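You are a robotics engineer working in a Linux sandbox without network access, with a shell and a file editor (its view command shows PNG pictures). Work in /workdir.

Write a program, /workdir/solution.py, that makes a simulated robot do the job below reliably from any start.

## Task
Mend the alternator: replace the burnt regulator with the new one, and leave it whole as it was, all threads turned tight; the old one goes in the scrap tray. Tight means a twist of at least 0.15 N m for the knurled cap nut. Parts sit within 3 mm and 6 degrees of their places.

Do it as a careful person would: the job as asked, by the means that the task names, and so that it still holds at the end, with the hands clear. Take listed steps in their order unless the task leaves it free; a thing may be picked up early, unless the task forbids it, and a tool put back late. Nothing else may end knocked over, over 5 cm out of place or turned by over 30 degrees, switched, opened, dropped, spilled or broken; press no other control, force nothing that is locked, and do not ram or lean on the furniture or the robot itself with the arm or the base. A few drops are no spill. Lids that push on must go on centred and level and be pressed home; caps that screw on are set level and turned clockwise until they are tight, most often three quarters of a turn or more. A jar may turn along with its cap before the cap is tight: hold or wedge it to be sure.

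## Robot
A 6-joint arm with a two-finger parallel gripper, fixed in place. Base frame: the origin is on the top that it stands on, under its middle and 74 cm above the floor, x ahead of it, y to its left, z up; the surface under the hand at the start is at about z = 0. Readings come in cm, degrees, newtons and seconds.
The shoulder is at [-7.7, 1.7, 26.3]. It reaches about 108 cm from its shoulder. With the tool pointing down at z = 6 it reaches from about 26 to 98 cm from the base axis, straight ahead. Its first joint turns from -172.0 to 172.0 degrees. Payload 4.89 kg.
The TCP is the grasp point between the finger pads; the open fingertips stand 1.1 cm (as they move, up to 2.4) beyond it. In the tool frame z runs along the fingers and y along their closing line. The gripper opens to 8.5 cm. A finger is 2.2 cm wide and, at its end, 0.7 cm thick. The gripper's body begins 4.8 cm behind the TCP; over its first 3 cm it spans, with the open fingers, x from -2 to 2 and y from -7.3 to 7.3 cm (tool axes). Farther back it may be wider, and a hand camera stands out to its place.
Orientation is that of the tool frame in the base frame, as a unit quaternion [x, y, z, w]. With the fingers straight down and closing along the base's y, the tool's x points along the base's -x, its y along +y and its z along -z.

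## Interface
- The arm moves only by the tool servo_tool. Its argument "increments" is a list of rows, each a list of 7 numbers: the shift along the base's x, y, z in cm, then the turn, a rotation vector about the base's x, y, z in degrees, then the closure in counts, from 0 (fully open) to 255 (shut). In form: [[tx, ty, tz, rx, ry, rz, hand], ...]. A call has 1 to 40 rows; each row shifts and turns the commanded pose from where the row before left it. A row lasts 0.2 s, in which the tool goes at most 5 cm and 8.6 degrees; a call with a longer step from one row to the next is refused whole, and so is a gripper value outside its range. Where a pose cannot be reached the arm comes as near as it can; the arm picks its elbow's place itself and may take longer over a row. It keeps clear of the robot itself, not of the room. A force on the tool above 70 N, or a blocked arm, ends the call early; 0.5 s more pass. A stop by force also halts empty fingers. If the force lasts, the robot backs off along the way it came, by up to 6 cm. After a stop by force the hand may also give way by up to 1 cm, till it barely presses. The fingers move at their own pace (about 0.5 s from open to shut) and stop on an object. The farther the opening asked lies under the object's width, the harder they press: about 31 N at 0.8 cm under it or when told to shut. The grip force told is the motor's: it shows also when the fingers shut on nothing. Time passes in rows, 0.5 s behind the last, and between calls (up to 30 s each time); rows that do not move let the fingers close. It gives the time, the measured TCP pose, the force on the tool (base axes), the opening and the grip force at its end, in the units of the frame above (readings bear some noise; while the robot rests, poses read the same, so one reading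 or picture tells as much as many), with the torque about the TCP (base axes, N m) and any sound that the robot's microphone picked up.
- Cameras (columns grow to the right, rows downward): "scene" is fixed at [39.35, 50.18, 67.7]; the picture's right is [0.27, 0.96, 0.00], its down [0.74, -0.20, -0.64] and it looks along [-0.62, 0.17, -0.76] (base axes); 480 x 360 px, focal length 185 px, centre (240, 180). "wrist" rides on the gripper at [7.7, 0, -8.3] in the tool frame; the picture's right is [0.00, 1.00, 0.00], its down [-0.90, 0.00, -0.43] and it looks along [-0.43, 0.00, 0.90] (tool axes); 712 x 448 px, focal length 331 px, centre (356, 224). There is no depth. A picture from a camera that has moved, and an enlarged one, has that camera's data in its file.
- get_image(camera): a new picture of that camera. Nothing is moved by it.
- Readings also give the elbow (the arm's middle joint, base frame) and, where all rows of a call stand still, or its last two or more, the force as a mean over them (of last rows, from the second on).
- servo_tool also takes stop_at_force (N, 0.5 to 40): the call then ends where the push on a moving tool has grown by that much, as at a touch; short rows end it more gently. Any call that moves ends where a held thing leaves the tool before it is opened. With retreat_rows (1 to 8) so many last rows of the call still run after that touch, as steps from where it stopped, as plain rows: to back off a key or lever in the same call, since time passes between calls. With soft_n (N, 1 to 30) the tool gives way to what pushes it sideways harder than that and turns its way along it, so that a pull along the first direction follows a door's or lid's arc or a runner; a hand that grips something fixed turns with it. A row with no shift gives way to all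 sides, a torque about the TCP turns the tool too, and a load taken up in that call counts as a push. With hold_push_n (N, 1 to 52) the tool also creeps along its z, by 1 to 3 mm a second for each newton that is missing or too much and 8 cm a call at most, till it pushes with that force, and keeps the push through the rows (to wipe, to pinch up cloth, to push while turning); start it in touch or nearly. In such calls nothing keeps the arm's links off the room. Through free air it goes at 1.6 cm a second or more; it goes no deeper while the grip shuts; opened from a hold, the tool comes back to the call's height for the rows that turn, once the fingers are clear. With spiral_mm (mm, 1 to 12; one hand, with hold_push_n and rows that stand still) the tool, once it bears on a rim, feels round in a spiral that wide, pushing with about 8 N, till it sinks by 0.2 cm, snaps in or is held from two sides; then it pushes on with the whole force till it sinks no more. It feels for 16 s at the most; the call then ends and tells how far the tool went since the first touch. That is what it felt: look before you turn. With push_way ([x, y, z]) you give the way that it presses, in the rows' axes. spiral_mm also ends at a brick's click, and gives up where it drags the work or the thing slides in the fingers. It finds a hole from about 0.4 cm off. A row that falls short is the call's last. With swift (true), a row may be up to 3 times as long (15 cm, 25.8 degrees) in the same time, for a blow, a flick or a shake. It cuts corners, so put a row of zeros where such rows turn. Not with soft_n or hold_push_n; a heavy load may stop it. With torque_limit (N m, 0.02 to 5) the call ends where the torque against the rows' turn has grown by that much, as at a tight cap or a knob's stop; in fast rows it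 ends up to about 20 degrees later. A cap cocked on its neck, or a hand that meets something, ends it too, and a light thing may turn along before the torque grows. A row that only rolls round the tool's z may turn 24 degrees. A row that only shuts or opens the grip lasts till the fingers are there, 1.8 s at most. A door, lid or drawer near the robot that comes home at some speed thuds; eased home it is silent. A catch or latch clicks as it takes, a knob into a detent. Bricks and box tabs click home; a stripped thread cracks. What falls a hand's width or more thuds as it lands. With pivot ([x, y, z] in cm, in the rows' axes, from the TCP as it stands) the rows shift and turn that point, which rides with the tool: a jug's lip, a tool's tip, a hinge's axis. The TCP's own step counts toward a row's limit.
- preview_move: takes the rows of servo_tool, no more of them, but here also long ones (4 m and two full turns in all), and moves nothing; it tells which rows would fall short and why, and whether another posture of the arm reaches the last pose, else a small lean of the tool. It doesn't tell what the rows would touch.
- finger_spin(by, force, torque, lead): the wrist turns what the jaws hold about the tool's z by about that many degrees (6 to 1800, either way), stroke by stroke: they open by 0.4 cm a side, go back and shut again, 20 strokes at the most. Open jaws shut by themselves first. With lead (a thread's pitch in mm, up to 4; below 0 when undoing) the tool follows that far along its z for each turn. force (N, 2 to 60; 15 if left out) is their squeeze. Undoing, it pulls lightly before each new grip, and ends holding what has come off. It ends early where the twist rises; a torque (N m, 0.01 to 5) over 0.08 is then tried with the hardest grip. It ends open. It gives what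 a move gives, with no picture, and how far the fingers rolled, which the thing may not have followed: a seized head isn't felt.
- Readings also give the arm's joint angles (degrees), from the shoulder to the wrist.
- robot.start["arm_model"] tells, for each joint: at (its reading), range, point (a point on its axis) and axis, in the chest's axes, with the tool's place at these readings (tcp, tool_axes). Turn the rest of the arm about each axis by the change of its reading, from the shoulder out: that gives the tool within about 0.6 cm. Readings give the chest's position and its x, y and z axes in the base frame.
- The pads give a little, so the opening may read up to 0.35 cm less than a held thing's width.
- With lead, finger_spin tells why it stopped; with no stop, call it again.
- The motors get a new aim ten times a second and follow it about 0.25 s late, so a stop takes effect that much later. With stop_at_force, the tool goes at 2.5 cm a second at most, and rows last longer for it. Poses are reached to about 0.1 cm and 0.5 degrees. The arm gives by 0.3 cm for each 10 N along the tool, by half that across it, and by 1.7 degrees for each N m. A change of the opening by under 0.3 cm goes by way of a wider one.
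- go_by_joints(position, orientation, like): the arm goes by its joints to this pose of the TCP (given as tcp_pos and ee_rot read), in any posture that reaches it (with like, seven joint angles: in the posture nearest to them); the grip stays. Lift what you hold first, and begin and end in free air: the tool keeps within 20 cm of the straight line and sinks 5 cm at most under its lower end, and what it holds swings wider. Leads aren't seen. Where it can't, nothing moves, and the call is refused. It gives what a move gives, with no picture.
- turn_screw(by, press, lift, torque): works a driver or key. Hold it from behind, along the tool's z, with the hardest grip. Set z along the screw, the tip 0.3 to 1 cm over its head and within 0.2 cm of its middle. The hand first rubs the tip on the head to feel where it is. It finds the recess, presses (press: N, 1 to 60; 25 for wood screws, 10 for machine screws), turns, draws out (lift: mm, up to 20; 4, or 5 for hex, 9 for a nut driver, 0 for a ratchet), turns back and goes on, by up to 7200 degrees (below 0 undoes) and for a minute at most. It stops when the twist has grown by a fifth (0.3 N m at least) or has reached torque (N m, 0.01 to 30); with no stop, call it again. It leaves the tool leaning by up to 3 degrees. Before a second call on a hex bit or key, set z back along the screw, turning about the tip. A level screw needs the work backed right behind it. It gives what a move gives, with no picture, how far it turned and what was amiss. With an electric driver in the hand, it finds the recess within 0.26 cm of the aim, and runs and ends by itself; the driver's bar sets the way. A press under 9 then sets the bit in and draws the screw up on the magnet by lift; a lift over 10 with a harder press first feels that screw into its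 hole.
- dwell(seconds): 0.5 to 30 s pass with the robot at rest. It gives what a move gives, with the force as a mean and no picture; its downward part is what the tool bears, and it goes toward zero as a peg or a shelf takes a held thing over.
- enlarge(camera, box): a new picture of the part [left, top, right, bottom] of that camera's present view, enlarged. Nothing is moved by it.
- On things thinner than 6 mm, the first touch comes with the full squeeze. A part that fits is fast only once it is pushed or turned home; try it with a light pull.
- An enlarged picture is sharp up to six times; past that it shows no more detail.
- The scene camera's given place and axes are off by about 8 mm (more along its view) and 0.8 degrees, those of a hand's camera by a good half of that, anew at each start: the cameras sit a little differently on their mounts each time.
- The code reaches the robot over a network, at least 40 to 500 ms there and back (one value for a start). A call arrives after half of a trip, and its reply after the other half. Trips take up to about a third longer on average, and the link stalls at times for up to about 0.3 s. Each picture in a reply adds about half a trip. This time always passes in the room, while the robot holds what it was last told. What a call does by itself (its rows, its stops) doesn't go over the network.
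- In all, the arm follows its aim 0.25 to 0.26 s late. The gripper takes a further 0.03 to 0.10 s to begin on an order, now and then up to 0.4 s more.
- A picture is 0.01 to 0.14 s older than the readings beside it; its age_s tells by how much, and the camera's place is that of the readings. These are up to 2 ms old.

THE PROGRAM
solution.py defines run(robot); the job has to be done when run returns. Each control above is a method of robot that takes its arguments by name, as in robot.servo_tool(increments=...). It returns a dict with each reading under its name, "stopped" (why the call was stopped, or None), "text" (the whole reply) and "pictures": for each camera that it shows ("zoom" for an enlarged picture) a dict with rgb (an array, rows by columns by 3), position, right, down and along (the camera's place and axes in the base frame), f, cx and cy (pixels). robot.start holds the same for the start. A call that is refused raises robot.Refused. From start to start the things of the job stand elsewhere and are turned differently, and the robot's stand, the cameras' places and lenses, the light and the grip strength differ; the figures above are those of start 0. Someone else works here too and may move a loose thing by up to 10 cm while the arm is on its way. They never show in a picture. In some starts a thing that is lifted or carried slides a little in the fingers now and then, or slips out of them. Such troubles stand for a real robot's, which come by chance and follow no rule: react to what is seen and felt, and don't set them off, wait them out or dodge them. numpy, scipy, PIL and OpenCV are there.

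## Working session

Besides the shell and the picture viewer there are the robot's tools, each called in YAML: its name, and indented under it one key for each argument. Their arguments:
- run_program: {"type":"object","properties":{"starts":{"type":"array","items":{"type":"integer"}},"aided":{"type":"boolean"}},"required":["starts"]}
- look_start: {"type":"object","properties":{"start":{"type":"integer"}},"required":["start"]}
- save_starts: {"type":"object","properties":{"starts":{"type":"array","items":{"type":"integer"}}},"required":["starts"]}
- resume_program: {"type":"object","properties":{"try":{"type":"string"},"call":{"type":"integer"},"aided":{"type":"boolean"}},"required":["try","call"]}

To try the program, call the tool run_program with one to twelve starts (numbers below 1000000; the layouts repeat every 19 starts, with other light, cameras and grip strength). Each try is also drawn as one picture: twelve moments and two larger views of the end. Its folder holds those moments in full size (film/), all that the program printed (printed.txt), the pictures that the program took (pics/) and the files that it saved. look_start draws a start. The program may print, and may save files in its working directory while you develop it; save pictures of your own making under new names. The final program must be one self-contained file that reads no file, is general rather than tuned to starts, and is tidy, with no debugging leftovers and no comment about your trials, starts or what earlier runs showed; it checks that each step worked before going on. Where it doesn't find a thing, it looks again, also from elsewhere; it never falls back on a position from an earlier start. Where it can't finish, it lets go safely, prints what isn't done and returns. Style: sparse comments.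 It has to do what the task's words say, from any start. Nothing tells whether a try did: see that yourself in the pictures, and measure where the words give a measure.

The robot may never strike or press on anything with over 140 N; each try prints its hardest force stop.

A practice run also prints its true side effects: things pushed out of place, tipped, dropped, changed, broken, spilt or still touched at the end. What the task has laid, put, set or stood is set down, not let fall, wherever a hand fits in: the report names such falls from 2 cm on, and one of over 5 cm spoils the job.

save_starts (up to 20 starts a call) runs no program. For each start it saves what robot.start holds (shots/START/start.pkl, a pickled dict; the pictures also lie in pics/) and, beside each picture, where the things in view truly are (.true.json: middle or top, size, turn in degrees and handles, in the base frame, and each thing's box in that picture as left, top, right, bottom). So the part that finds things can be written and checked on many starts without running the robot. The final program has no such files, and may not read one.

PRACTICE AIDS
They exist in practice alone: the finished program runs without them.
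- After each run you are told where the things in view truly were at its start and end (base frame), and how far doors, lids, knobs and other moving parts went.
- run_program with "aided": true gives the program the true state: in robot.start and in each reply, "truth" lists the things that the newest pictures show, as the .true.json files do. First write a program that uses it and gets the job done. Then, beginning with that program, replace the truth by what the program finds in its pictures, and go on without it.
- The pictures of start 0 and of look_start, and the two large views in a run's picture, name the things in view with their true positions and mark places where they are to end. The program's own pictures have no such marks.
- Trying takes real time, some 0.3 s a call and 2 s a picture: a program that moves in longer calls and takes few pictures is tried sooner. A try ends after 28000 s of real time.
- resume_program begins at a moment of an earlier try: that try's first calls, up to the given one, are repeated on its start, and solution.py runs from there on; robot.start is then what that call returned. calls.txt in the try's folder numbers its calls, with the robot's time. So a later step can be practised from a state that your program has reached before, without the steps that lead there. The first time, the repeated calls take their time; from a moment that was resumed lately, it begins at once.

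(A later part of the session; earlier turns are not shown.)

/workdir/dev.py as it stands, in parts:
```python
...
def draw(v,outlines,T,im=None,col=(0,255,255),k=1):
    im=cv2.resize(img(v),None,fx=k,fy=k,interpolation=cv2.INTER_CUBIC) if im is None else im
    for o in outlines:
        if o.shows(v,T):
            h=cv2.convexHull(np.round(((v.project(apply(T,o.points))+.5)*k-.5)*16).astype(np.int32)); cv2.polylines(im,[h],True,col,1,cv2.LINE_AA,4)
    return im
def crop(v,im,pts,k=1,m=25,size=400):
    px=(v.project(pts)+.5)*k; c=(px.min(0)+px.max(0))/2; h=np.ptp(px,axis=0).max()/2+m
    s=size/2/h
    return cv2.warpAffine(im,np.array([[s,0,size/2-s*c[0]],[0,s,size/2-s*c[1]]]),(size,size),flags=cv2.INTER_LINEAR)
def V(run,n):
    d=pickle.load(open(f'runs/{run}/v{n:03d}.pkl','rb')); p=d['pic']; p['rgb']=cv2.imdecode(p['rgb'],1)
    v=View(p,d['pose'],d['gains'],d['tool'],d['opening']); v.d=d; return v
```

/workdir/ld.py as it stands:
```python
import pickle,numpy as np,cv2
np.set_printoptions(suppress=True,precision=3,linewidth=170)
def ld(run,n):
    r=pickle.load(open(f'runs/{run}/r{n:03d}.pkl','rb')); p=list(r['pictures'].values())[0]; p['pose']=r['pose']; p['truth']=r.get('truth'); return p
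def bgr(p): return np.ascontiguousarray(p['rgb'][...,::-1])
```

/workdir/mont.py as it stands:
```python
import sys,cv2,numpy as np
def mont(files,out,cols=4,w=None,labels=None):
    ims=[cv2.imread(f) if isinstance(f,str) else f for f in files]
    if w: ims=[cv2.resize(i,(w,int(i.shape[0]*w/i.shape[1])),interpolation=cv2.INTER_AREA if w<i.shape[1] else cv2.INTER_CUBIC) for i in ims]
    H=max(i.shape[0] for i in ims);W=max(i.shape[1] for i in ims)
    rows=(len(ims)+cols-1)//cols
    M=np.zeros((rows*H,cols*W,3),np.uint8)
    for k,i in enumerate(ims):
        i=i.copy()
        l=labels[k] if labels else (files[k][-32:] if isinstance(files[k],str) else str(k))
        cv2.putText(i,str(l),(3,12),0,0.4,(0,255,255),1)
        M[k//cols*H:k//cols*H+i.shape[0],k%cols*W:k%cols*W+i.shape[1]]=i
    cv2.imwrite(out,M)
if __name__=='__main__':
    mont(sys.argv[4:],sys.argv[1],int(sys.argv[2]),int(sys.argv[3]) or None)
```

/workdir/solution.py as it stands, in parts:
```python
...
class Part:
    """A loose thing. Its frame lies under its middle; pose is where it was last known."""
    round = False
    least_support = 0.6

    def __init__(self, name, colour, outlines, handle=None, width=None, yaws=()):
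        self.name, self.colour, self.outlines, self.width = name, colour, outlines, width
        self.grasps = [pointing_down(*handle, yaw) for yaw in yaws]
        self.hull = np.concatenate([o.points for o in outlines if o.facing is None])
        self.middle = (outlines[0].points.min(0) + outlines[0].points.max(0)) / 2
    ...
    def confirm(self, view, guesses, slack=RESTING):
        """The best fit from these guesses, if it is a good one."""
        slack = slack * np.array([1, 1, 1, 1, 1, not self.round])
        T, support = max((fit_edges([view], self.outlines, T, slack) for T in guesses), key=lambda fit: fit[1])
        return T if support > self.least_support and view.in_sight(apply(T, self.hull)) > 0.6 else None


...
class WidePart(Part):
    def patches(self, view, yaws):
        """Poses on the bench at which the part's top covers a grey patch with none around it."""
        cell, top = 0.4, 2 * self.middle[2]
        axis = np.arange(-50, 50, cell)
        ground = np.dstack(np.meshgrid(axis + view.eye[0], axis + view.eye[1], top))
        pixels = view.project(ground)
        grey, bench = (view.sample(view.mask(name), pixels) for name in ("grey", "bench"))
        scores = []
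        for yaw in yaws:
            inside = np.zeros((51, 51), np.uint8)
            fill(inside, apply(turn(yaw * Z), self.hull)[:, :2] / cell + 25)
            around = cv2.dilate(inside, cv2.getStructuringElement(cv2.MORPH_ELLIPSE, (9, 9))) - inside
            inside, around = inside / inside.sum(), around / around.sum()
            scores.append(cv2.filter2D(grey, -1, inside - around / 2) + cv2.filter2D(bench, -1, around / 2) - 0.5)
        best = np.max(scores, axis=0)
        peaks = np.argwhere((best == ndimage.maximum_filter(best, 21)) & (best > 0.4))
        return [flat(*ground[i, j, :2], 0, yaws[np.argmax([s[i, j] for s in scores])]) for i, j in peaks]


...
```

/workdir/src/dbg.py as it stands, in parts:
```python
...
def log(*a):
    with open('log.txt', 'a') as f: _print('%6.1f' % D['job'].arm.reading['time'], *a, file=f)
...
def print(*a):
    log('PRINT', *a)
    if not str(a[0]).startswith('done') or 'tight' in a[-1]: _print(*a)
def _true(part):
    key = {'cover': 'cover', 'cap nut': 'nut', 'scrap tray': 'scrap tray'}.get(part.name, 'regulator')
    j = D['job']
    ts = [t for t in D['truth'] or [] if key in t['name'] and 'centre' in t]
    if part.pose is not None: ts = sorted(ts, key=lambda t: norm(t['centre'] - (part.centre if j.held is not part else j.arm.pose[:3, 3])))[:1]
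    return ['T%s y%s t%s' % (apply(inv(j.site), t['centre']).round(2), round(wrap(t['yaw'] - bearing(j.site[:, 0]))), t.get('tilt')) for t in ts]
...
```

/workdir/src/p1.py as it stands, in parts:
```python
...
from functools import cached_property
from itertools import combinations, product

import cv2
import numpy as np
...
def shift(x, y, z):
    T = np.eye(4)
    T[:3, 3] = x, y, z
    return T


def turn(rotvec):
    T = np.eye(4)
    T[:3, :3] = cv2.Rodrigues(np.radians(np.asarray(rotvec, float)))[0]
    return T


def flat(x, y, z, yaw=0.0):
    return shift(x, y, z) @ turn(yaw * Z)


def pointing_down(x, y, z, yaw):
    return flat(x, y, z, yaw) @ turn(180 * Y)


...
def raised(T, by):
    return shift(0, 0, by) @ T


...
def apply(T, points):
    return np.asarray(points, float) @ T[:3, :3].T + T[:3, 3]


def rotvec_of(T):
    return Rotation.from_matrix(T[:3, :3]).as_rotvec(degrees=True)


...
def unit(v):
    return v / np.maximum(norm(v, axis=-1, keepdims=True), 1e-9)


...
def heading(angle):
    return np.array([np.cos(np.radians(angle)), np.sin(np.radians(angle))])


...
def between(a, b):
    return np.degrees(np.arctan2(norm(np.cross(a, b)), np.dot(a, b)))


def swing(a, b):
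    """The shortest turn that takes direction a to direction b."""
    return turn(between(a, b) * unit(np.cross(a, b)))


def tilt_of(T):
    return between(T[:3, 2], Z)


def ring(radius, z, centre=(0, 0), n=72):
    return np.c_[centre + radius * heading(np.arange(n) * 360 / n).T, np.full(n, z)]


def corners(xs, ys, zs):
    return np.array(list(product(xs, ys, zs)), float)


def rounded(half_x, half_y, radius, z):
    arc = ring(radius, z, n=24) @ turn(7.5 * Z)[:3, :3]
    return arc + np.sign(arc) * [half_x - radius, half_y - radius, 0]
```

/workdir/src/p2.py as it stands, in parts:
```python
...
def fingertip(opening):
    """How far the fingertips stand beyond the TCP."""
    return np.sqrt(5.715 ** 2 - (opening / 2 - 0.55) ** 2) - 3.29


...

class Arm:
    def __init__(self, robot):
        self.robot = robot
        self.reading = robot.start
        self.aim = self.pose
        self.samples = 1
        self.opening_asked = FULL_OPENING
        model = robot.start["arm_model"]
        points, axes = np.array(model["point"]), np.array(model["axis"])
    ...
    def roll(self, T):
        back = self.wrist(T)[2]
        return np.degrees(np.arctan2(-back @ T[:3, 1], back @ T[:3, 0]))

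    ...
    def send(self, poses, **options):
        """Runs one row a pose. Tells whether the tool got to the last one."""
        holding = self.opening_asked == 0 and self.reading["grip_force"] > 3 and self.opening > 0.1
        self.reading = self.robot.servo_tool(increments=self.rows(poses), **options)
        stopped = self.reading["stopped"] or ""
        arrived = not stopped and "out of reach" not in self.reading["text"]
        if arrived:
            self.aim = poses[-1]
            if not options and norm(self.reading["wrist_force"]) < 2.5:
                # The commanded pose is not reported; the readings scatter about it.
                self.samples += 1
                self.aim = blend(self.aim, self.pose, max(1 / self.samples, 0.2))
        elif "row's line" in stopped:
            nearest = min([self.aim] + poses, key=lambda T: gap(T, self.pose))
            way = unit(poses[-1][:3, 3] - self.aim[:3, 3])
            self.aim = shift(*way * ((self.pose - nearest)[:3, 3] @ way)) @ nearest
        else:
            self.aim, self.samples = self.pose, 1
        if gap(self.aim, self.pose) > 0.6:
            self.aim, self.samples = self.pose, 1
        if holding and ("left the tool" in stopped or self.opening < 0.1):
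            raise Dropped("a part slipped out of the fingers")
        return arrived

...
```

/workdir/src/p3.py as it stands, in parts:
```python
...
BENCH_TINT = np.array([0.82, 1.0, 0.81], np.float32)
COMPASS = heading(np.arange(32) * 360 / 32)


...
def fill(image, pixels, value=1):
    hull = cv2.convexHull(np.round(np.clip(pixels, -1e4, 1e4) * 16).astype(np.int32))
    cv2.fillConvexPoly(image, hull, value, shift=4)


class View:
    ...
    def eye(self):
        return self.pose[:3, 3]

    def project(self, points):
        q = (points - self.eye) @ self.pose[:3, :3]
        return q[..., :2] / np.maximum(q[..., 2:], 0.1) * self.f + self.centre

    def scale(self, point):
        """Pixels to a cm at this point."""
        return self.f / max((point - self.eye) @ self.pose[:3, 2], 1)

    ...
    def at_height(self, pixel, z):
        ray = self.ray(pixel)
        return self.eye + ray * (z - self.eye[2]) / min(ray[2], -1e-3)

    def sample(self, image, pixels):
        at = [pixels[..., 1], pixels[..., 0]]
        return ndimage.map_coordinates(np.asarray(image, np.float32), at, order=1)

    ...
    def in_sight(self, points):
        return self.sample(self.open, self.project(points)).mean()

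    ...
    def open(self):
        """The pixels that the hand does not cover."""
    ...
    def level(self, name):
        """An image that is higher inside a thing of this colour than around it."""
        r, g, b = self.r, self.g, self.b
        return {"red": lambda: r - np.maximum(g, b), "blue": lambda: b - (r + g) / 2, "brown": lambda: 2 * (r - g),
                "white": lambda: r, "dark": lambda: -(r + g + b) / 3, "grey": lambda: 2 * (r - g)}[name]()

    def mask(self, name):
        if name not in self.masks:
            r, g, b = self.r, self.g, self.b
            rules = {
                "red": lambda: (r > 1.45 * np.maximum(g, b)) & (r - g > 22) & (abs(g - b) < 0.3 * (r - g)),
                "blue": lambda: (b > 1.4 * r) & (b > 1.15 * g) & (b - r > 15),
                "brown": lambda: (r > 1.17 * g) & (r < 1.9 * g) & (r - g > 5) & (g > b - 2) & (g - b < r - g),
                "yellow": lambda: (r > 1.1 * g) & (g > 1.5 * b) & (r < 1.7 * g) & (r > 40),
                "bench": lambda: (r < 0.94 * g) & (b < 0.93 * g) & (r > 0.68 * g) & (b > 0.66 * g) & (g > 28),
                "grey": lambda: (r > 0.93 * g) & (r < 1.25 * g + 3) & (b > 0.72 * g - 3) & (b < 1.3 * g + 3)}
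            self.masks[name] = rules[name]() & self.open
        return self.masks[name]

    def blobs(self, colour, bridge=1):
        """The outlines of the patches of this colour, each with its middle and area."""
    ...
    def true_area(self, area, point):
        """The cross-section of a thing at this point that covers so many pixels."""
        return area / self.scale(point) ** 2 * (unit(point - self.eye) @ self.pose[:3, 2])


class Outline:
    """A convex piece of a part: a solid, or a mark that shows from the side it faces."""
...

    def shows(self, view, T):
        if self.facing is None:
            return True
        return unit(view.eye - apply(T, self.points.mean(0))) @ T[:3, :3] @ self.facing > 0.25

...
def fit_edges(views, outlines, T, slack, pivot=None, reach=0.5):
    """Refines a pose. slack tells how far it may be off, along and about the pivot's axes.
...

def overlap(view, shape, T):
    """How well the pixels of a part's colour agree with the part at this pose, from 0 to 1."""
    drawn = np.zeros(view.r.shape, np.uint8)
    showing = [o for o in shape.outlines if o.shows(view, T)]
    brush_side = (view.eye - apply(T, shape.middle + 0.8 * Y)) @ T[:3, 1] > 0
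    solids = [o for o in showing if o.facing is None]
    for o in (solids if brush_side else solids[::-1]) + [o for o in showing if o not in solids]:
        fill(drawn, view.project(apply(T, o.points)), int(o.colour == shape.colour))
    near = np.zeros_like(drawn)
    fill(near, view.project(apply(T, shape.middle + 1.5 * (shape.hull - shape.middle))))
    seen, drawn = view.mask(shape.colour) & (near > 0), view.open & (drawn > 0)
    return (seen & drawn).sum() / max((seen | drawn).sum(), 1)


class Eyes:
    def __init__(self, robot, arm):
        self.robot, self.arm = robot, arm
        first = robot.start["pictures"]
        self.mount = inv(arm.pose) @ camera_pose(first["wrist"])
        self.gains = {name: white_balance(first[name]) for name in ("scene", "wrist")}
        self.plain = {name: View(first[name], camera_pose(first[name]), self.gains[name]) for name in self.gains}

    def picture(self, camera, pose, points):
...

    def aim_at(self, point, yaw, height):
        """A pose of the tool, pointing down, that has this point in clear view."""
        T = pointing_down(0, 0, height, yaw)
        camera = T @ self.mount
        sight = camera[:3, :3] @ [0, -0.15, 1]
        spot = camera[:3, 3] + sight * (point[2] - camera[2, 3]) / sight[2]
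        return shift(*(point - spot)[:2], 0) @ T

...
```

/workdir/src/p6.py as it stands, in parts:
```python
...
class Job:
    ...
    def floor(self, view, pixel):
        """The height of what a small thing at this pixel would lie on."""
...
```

```bash
cd /workdir && cp -r src tmp/src_v1 && python3 - <<'EOF'
def sub(f,a,b):
    s=open(f).read(); assert s.count(a)==1,(f,a,s.count(a)); open(f,'w').write(s.replace(a,b))
sub('src/p2.py','''        if holding and ("left the tool" in stopped or self.opening < 0.1):''','''        if "left the tool" in stopped or (holding and self.opening < 0.5):''')
sub('src/p2.py','''self.reading["grip_force"] > 3 and self.opening > 0.1''','''self.opening > 0.5''')
sub('src/p3.py','''COMPASS = heading(np.arange(32) * 360 / 32)\n''','')
sub('src/p3.py','''"white": lambda: r, "dark": lambda: -(r + g + b) / 3, "grey": lambda: 2 * (r - g)}[name]()''','''"white": lambda: r, "dark": lambda: -(r + g + b) / 3, "grey": lambda: 2 * (r - g),
                "yellow": lambda: g - b}[name]()''')
sub('src/p3.py','(r > 1.17 * g) & (r < 1.9 * g)','(r > 1.21 * g) & (r < 1.75 * g)')
sub('src/p3.py','''    def shows(self, view, T):''','''    def shows(self, view, T, least=0.25):''')
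sub('src/p3.py','''@ self.facing > 0.25''','''@ self.facing > least''')
sub('src/p3.py','''    def aim_at(self, point, yaw, height):
        """A pose of the tool, pointing down, that has this point in clear view."""''','''    def aim_at(self, point, yaw, height, slant):
        """A pose of the tool, pointing down, from which the camera sees this point at such a slant."""''')
sub('src/p3.py','''        sight = camera[:3, :3] @ [0, -0.15, 1]
''','''        sight = np.r_[np.tan(np.radians(slant)) * heading(yaw), -1]
''')
s=open('src/p3.py').read()
a=s.index('def overlap('); b=s.index('class Eyes')
open('src/p3.py','w').write(s[:a]+s[b:])
EOF
cat > src/p4.py <<'EOF'
# ---------------------------------------------------------------- the parts

# The alternator's frame: x along its studs, y toward the B+ tube, z up from the bench.
STUDS = (-4.2, 4.2)
TUBE = (0, 3.1)
BODY_RADIUS, BODY_TOP, COVER_TOP, THREAD_START = 5.6, 11.0, 14.1, 14.7
REGULATOR_SEAT = shift(0, -2.9, BODY_TOP)
COVER_SEAT = shift(0, 0, BODY_TOP)
NUT_SEATS = [shift(x, 0, COVER_TOP) for x in STUDS]
TRAY_FLOOR, PLATE_TOP = 0.4, 0.6

RESTING = np.array([1, 1, 0, 0, 0, 15])
ANYHOW = np.array([1, 1, 1, 20, 20, 20])
ON_THREAD = np.array([0, 0, 1, 0, 0, 0])


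class Part:
    """A loose thing. Its frame lies under its middle; pose is where it was last known."""
    round = False
    least_support, least_agreement = 0.6, 0
    twins = [np.eye(4)]
    flips = [np.eye(4)]
    ups = [(0, Z)]
    pinches = []

    def __init__(self, name, colour, outlines, handle=None, width=None, yaws=()):
        self.name, self.colour, self.outlines = name, colour, outlines
        self.grasps = [Grasp(pointing_down(*handle, yaw), width, proper=True) for yaw in yaws]
        self.hull = np.concatenate([o.points for o in outlines if o.facing is None])
        self.middle = (outlines[0].points.min(0) + outlines[0].points.max(0)) / 2
        self.radius = norm(self.hull[:, :2], axis=1).max()
        skin = np.linspace(self.hull, np.roll(self.hull, 1, axis=0), 14).reshape(-1, 3)
        self.skin = skin[np.unique(np.round(skin / 0.7), axis=0, return_index=True)[1]]
        self.pose = None

    @property
    def centre(self):
        return apply(self.pose, self.middle)

    def surroundings(self, T):
        return apply(T, self.hull + 1.2 * unit(self.hull - self.middle))

    def turned(self, T, turns):
        return [T @ shift(*self.middle) @ R @ shift(*-self.middle) for R in turns]

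    def resting(self, up):
        """The part over the origin with this direction of it upward."""
        T = swing(up, Z) @ shift(*-self.middle)
        return raised(T, -apply(T, self.hull)[:, 2].min())

    def agreement(self, view, T):
        return 1

    def confirm(self, views, guesses, slack=RESTING):
        """The best fit from these guesses, if it is a good one."""
        best, best_merit = None, 0
        for guess in guesses:
            spins = self.round and tilt_of(guess) < 5
            T, support = fit_edges(views, self.outlines, guess, slack * [1, 1, 1, 1, 1, not spins],
                                   shift(*apply(guess, self.middle)))
            agreement = np.mean([self.agreement(view, T) for view in views])
            seen = max(view.in_sight(apply(T, self.hull)) for view in views)
            if support > self.least_support and agreement > self.least_agreement and seen > 0.6:
                if support + agreement > best_merit:
                    best, best_merit = T, support + agreement
        return best

    def sightings(self, view, floor):
        """The poses at which this view shows such a part upright. floor tells the height under a pixel."""
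        fits = [self.confirm([view], self.turned(T, self.twins)) for T in self.guesses(view, floor)]
        return [T for T in fits if T is not None]

    def traces(self, view, floor):
        """Points at which such a part may lie in some other way."""
        return []

    def solve(self, views, point):
        """The pose of a part that lies anyhow near this point, from views of several sides."""
        space = point + np.mgrid[-7:7:0.2, -7:7:0.2, -4:7:0.2].reshape(3, -1).T
        spot = space[sum(v.sample(self.landmark_map(v, v.scale(point)), v.project(space)) for v in views).argmax()]
        turns = self.attitudes()

        def placed(points):
            return spot + (points - self.landmark) @ turns.transpose(0, 2, 1)

        guesses = []
        for R in turns[np.argsort(-sum(self.likeness(view, placed) for view in views))[:300]]:
            T = shift(*spot - R @ self.landmark)
            T[:3, :3] = R
            if all((tilt_of(inv(U) @ T) if self.round else norm(rotvec_of(inv(U) @ T))) > 15 for U in guesses):
                guesses += self.turned(T, self.flips)
        return self.confirm(views, guesses[:5 * len(self.flips)], ANYHOW)


class SmallPart(Part):
    least_agreement = 0.72

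    @property
    def landmark(self):
        return self.middle

    def patches(self, view, floor):
        for _, pixel, area in view.blobs(self.colour, bridge=round(view.f / 160)):
            point = view.at_height(pixel, floor(view, pixel) + self.middle[2])
            yield point, view.true_area(area, point) / self.area

    def traces(self, view, floor):
        return [point for point, size in self.patches(view, floor) if 0.4 < size < 4]

    def guesses(self, view, floor):
        for point, size in self.patches(view, floor):
            if 0.55 < size < 2:
                poses = [flat(*point, yaw) @ shift(*-self.middle) for yaw in range(0, 1 if self.round else 180, 10)]
                best = max(poses, key=lambda T: self.agreement(view, T))
                if self.agreement(view, best) > 0.4:
                    yield best

    def agreement(self, view, T):
        """How well the pixels of the part's colour agree with the part at this pose, from 0 to 1."""
        drawn, near = np.zeros((2, *view.r.shape), np.uint8)
        for outline in self.outlines:
            if outline.shows(view, T, least=0):
                fill(drawn, view.project(apply(T, outline.points)), int(outline.colour in (self.colour, "dark")))
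        fill(near, view.project(apply(T, self.middle + 1.4 * (self.hull - self.middle))))
        seen, drawn = view.mask(self.colour) & (near > 0), view.open & (drawn > 0)
        return (seen & drawn).sum() / max((seen | drawn).sum(), 1)

    def silhouette(self, view):
        mask = cv2.morphologyEx(view.mask(self.colour).astype(np.uint8), cv2.MORPH_CLOSE, np.ones((7, 7), np.uint8))
        return ndimage.binary_fill_holes(mask)

    def landmark_map(self, view, scale):
        return cv2.GaussianBlur(self.silhouette(view).astype(np.float32), (0, 0), 0.5 * self.radius * scale)

    def attitudes(self):
        return Rotation.random(8000, random_state=0).as_matrix()

    def likeness(self, view, placed):
        outside = ndimage.distance_transform_edt(~self.silhouette(view) & view.open)
        return -np.sqrt(view.sample(outside, view.project(placed(self.skin)))).mean(1)

    def pinches_along(self, axis, width):
        """Makeshift grasps that close along this axis, from all round it."""
        frames = [shift(*self.middle) @ swing(Y, axis) @ turn(angle * Y) @ turn(yaw * Z)
                  for angle, yaw in product(range(0, 360, 18), (0, 180))]
        return [Grasp(T @ shift(0, 0, bite - fingertip(width)), width, proper=False, flaw=2 * (0.55 - bite))
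                for T, bite in product(frames, (0.55, 0.2))]


class Nut(SmallPart):
    round = True
    area = 4.3
    flips = [np.eye(4), turn(180 * X)]
    ups = [(0, Z)] + [(1, side) for side in ring(1, 0, n=24)] + [(2, -Z)]

    def __init__(self):
        outlines = [Outline(np.r_[ring(1.06, 0), ring(1.06, 1.47), ring(0.95, 1.6)], "red"),
                    Outline(ring(0.9, 0), "yellow", -Z)]
        super().__init__("cap nut", "red", outlines, (0, 0, 2.65), 2.2, range(0, 360, 30))
        self.pinches = [grasp for axis in ring(1, 0, n=24)[:12] for grasp in self.pinches_along(axis, 2.2)]
        self.pinches += self.pinches_along(Z, 1.6)


class Regulator(SmallPart):
    area = 10
    twins = [np.eye(4), turn(180 * Z)]
    flips = twins + [turn(180 * X), turn(180 * Y)]
    ups = [(0, Z), (1, Y), (2, -Z), (2, X), (2, -X)]

    def __init__(self, name, colour, scorched):
        layers = ((0.06, 0), (0, 0.06), (0, 2.14), (0.06, 2.2))
        outlines = [Outline(np.concatenate([rounded(2.19 - c, 0.9 - c, 0.25 - c, z) for c, z in layers]), colour),
                    Outline(corners((-0.59, 0.59), (0.8, 1.44), (0.09, 2.08)), colour),
                    Outline(corners((-1, 1), (-0.7, 0.7), (2.2,)), "white", Z, weight=not scorched)]
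        outlines += [Outline(ring(0.285, 2.2, (x, 0), 24), "dark", Z) for x in (-1.5, 1.5)]
        super().__init__(name, colour, outlines, (0, 0, 2.6), 4.4, (90, -90))
        self.pinches = self.pinches_along(X, 4.4) + self.pinches_along(Z, 2.2)
        if scorched:
            self.least_agreement = 0.55


class WidePart(Part):
    def patches(self, view, yaws):
        """Poses on the bench at which the part's top covers a grey patch with none around it."""
        cell, top = 0.4, 2 * self.middle[2]
        axis = np.arange(-50, 50, cell)
        ground = np.dstack(np.meshgrid(axis + view.eye[0], axis + view.eye[1], top))
        pixels = view.project(ground)
        grey, bench = (view.sample(view.mask(name), pixels) for name in ("grey", "bench"))
        scores = []
        for yaw in yaws:
            inside = np.zeros((51, 51), np.uint8)
            fill(inside, apply(turn(yaw * Z), self.hull)[:, :2] / cell + 25)
            around = cv2.dilate(inside, cv2.getStructuringElement(cv2.MORPH_ELLIPSE, (9, 9))) - inside
            inside, around = inside / inside.sum(), around / around.sum()
            scores.append(cv2.filter2D(grey, -1, inside - around / 2) + cv2.filter2D(bench, -1, around / 2) - 0.5)
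        best = np.max(scores, axis=0)
        peaks = np.argwhere((best == ndimage.maximum_filter(best, 21)) & (best > 0.4))
        return [flat(*ground[i, j, :2], 0, yaws[np.argmax([s[i, j] for s in scores])]) for i, j in peaks[:12]]


class Tray(WidePart):
    least_support = 0.74

    def __init__(self):
        rim = rounded(6, 5, 1, 2.8)
        outlines = [Outline(np.r_[rounded(6, 5, 1, 0), rim], "grey", weight=0), Outline(rim, "grey", Z)]
        super().__init__("scrap tray", "grey", outlines)

    def guesses(self, view, floor):
        return [fit_edges([view], self.outlines, T, RESTING, reach=1)[0] for T in self.patches(view, range(0, 180, 10))]


class Cover(WidePart):
    least_agreement = 0.33
    landmark = np.array([*TUBE, 5.3])
    lettering = ring(0.35, 3.1, (-0.2, 0.9), 12)

    def __init__(self):
        outlines = [Outline(np.r_[ring(5.49, 0), ring(5.48, 2.98), ring(5.37, 3.1)], "dark"),
                    Outline(np.r_[ring(1.2, 3.1, TUBE), ring(1.2, 5.1, TUBE), ring(1.03, 5.3, TUBE)], "dark"),
                    Outline(ring(0.787, 5.3, TUBE), "dark", Z, weight=1.5)]
        super().__init__("cover", "grey", outlines, (*TUBE, 5.75), 2.4, (0, 180))
        self.pinches = [Grasp(pointing_down(*TUBE, 4.4, yaw) @ turn(lean * Y) @ shift(0, 0, -1.8), 2.4, proper=False)
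                        for yaw, lean in product(range(0, 360, 30), (-25, 0, 25))]

    def agreement(self, view, T):
        """How much darker the tube's bore is than its lip."""
        lip, bore = (np.median(view.sample(view.g, view.project(apply(T, ring(r, 5.3, TUBE, 24))))) for r in (0.95, 0.6))
        return (lip - bore) / (lip + 5)

    def guesses(self, view, floor):
        for T in self.patches(view, [0]):
            T = fit_edges([view], self.outlines[:1], T, RESTING * [1, 1, 1, 1, 1, 0], reach=1)[0]
            yield max((T @ turn(yaw * Z) for yaw in range(0, 360, 4)), key=lambda U: self.agreement(view, U))

    def traces(self, view, floor):
        return [T[:3, 3] + 3 * Z for T in [self.pose] + self.patches(view, [0])]

    def landmark_map(self, view, scale):
        """High where a dark disc of the bore's size has a lighter lip on every side."""
        light = cv2.GaussianBlur(np.log(view.g + 8), (0, 0), 0.08 * scale)
        steps = [ndimage.shift(light, scale * way, order=0, mode="nearest")
                 - ndimage.shift(light, 0.5 * scale * way, order=0, mode="nearest") for way in ring(1, 0, n=12)[:, :2]]
        return np.clip(steps, -0.5, 0.5).mean(0) * view.open

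    def attitudes(self):
        turns = Rotation.random(60000, random_state=0).as_matrix()
        return turns[turns[:, 2, 2] > 0.55]

    def likeness(self, view, placed):
        light = np.log(view.g + 8)
        inside, outside = (view.sample(light, view.project(placed(ring(r, 3.1, n=32)))) for r in (5.1, 5.85))
        letters = view.sample(light, view.project(placed(self.lettering))).max(1) - np.median(inside, axis=1)
        return np.clip(outside - inside, 0, 0.6).mean(1) + 0.1 * np.clip(letters, 0, 1)


EOF
python3 - <<'EOF'
def sub(f,a,b):
    s=open(f).read(); assert s.count(a)==1,(f,a,s.count(a)); open(f,'w').write(s.replace(a,b))
sub('/workdir/src/p2.py','''class Arm:''','''class Grasp(NamedTuple):
    """The tool's pose in a part's frame. A proper grasp is one that the part can be fitted with."""
    tool: np.ndarray
    width: float
    proper: bool
    flaw: float = 0


class Arm:''')
sub('/workdir/src/p1.py','from itertools import combinations, product\n','from itertools import combinations, product\nfrom typing import NamedTuple\n')
sub('/workdir/src/p1.py','''    return turn(between(a, b) * unit(np.cross(a, b)))''','''    axis = np.cross(a, b)
    return turn(between(a, b) * (unit(axis) if norm(axis) > 1e-8 else X))''')
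EOF
cat > t6.py <<'EOF'
from dev import *
import re,collections
P={'cap nut':Nut(),'cover':Cover(),'burnt regulator':Regulator('o','brown',True),'new regulator':Regulator('n','blue',False),'scrap tray':Tray()}
def vec(s): return np.array([float(x) for x in s.split()])
def sights(run):
    for l in open(f'runs/{run}/log.txt' if glob.glob(f'runs/{run}/log.txt') else f'runs/{run}/printed.txt'):
        m=re.match(r'\s*\S+ v(\d+) sight (.*) True \[(.*?)\] r\[(.*?)\]',l)
        if m and int(m[1])>10: yield int(m[1]),m[2],shift(*vec(m[3]))@turn(vec(m[4]))
if __name__=='__main__':
    import sys
    R=collections.defaultdict(list)
    for run in [r[5:] for pat in sys.argv[1:] for r in sorted(glob.glob('runs/'+pat))]:
        for n,name,T in sights(run):
            v=V(run,n); p=P[name]; T,s=fit_edges([v],p.outlines,v.d['site']@T,RESTING)
            R[name].append((round(float(s),2),round(float(p.agreement(v,T)),2),run,n))
    for k,r in R.items():
        a=np.array([x[:2] for x in r]); print(k,len(r),np.percentile(a,[0,5,50],axis=0).T.ravel(),sorted(r)[:2],sorted(r,key=lambda x:x[1])[:3])
        if k=='cover': print(sorted(x[1] for x in r)[:40])
EOF
python3 t6.py '012*' '013*'
cat > t7.py <<'EOF'
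from t6 import *
ims=[]
for run,n,name in (('013_start0',66,'cap nut'),('013_start1',48,'cap nut'),('013_start12',63,'cap nut'),('013_start7',21,'new regulator')):
    vs=[V(run,n+k) for k in (0,2,3)]; p=P[name]
    t=[t for t in vs[0].d['truth'] if t.get('tilt',0)>5][0]
    t0=time.time(); T=p.solve(vs,np.array(t['centre'])+[1,1,0])
    print(t['centre'],t['tilt'],apply(T,p.middle),tilt_of(T),time.time()-t0,[len(p.sightings(v,lambda v,p:0)) for v in vs],[round(p.agreement(v,T),2) for v in vs])
    ims+=[crop(v,draw(v,p.outlines,T),apply(T,p.hull),size=250) for v in vs]
vs=[V('013_start0',k) for k in (7,8,9)]; p=P['cover']; t0=time.time()
T=p.solve(vs,np.array([22,50,14.])); print(T[:3,3],rotvec_of(T),time.time()-t0)
mont(ims,'tmp/m.png',6)
EOF
python3 t7.py
```

```text
scrap tray 8 [0.85  0.881 0.98  1.    1.    1.   ] [(0.85, 1.0, '012_start6', 29), (0.94, 1.0, '012_start3', 30)] [(1.0, 1.0, '012_start3', 11), (0.94, 1.0, '012_start3', 30), (1.0, 1.0, '012_start3', 33)]
cap nut 95 [0.81  0.91  0.99  0.85  0.907 0.95 ] [(0.81, 0.89, '012_start4', 20), (0.88, 0.96, '013_start7', 49)] [(1.0, 0.85, '013_start1', 70), (0.98, 0.86, '013_start1', 60), (0.95, 0.87, '013_start1', 65)]
cover 52 [ 0.72   0.736  0.93  -0.05  -0.034  0.43 ] [(0.72, -0.03, '013_start0', 101), (0.72, -0.0, '013_start0', 103)] [(0.73, -0.05, '013_start0', 99), (0.8, -0.05, '013_start12', 79), (0.79, -0.04, '013_start12', 72)]
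[-0.05, -0.05, -0.04, -0.03, -0.03, -0.02, 0.0, -0.0, 0.05, 0.07, 0.11, 0.11, 0.12, 0.12, 0.28, 0.3, 0.32, 0.32, 0.34, 0.35, 0.36, 0.37, 0.39, 0.39, 0.4, 0.42, 0.44, 0.46, 0.46, 0.46, 0.47, 0.48, 0.56, 0.57, 0.57, 0.6, 0.6, 0.6, 0.61, 0.61]
burnt regulator 57 [0.85  0.878 0.96  0.54  0.558 0.82 ] [(0.85, 0.87, '013_start7', 91), (0.86, 0.86, '013_start12', 82)] [(0.92, 0.54, '013_start12', 105), (0.99, 0.55, '013_start1', 110), (0.98, 0.55, '013_start1', 115)]
new regulator 49 [0.94  0.94  0.97  0.92  0.944 0.97 ] [(0.94, 0.95, '012_start3', 35), (0.94, 0.95, '012_start4', 34)] [(0.97, 0.92, '013_start1', 28), (0.96, 0.93, '012_start4', 38), (0.95, 0.94, '013_start1', 33)]
[20.7, 35.4, 1.1] 90 [20.697 35.388  1.166] 87.18127064257848 1.131807565689087 [0, 0, 0] [np.float64(0.91), np.float64(0.93), np.float64(0.93)]Traceback (most recent call last):
  File "/workdir/t7.py", line 7, in <module>
    print(t['centre'],t['tilt'],apply(T,p.middle),tilt_of(T),time.time()-t0,[len(p.sightings(v,lambda v,p:0)) for v in vs],[round(p.agreement(v,T),2) for v in vs])
                                ~~~~~^^^^^^^^^^^^
  File "/workdir/src/p1.py", line 65, in apply
    return np.asarray(points, float) @ T[:3, :3].T + T[:3, 3]
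                                       ~^^^^^^^^
TypeError: 'NoneType' object is not subscriptable
```

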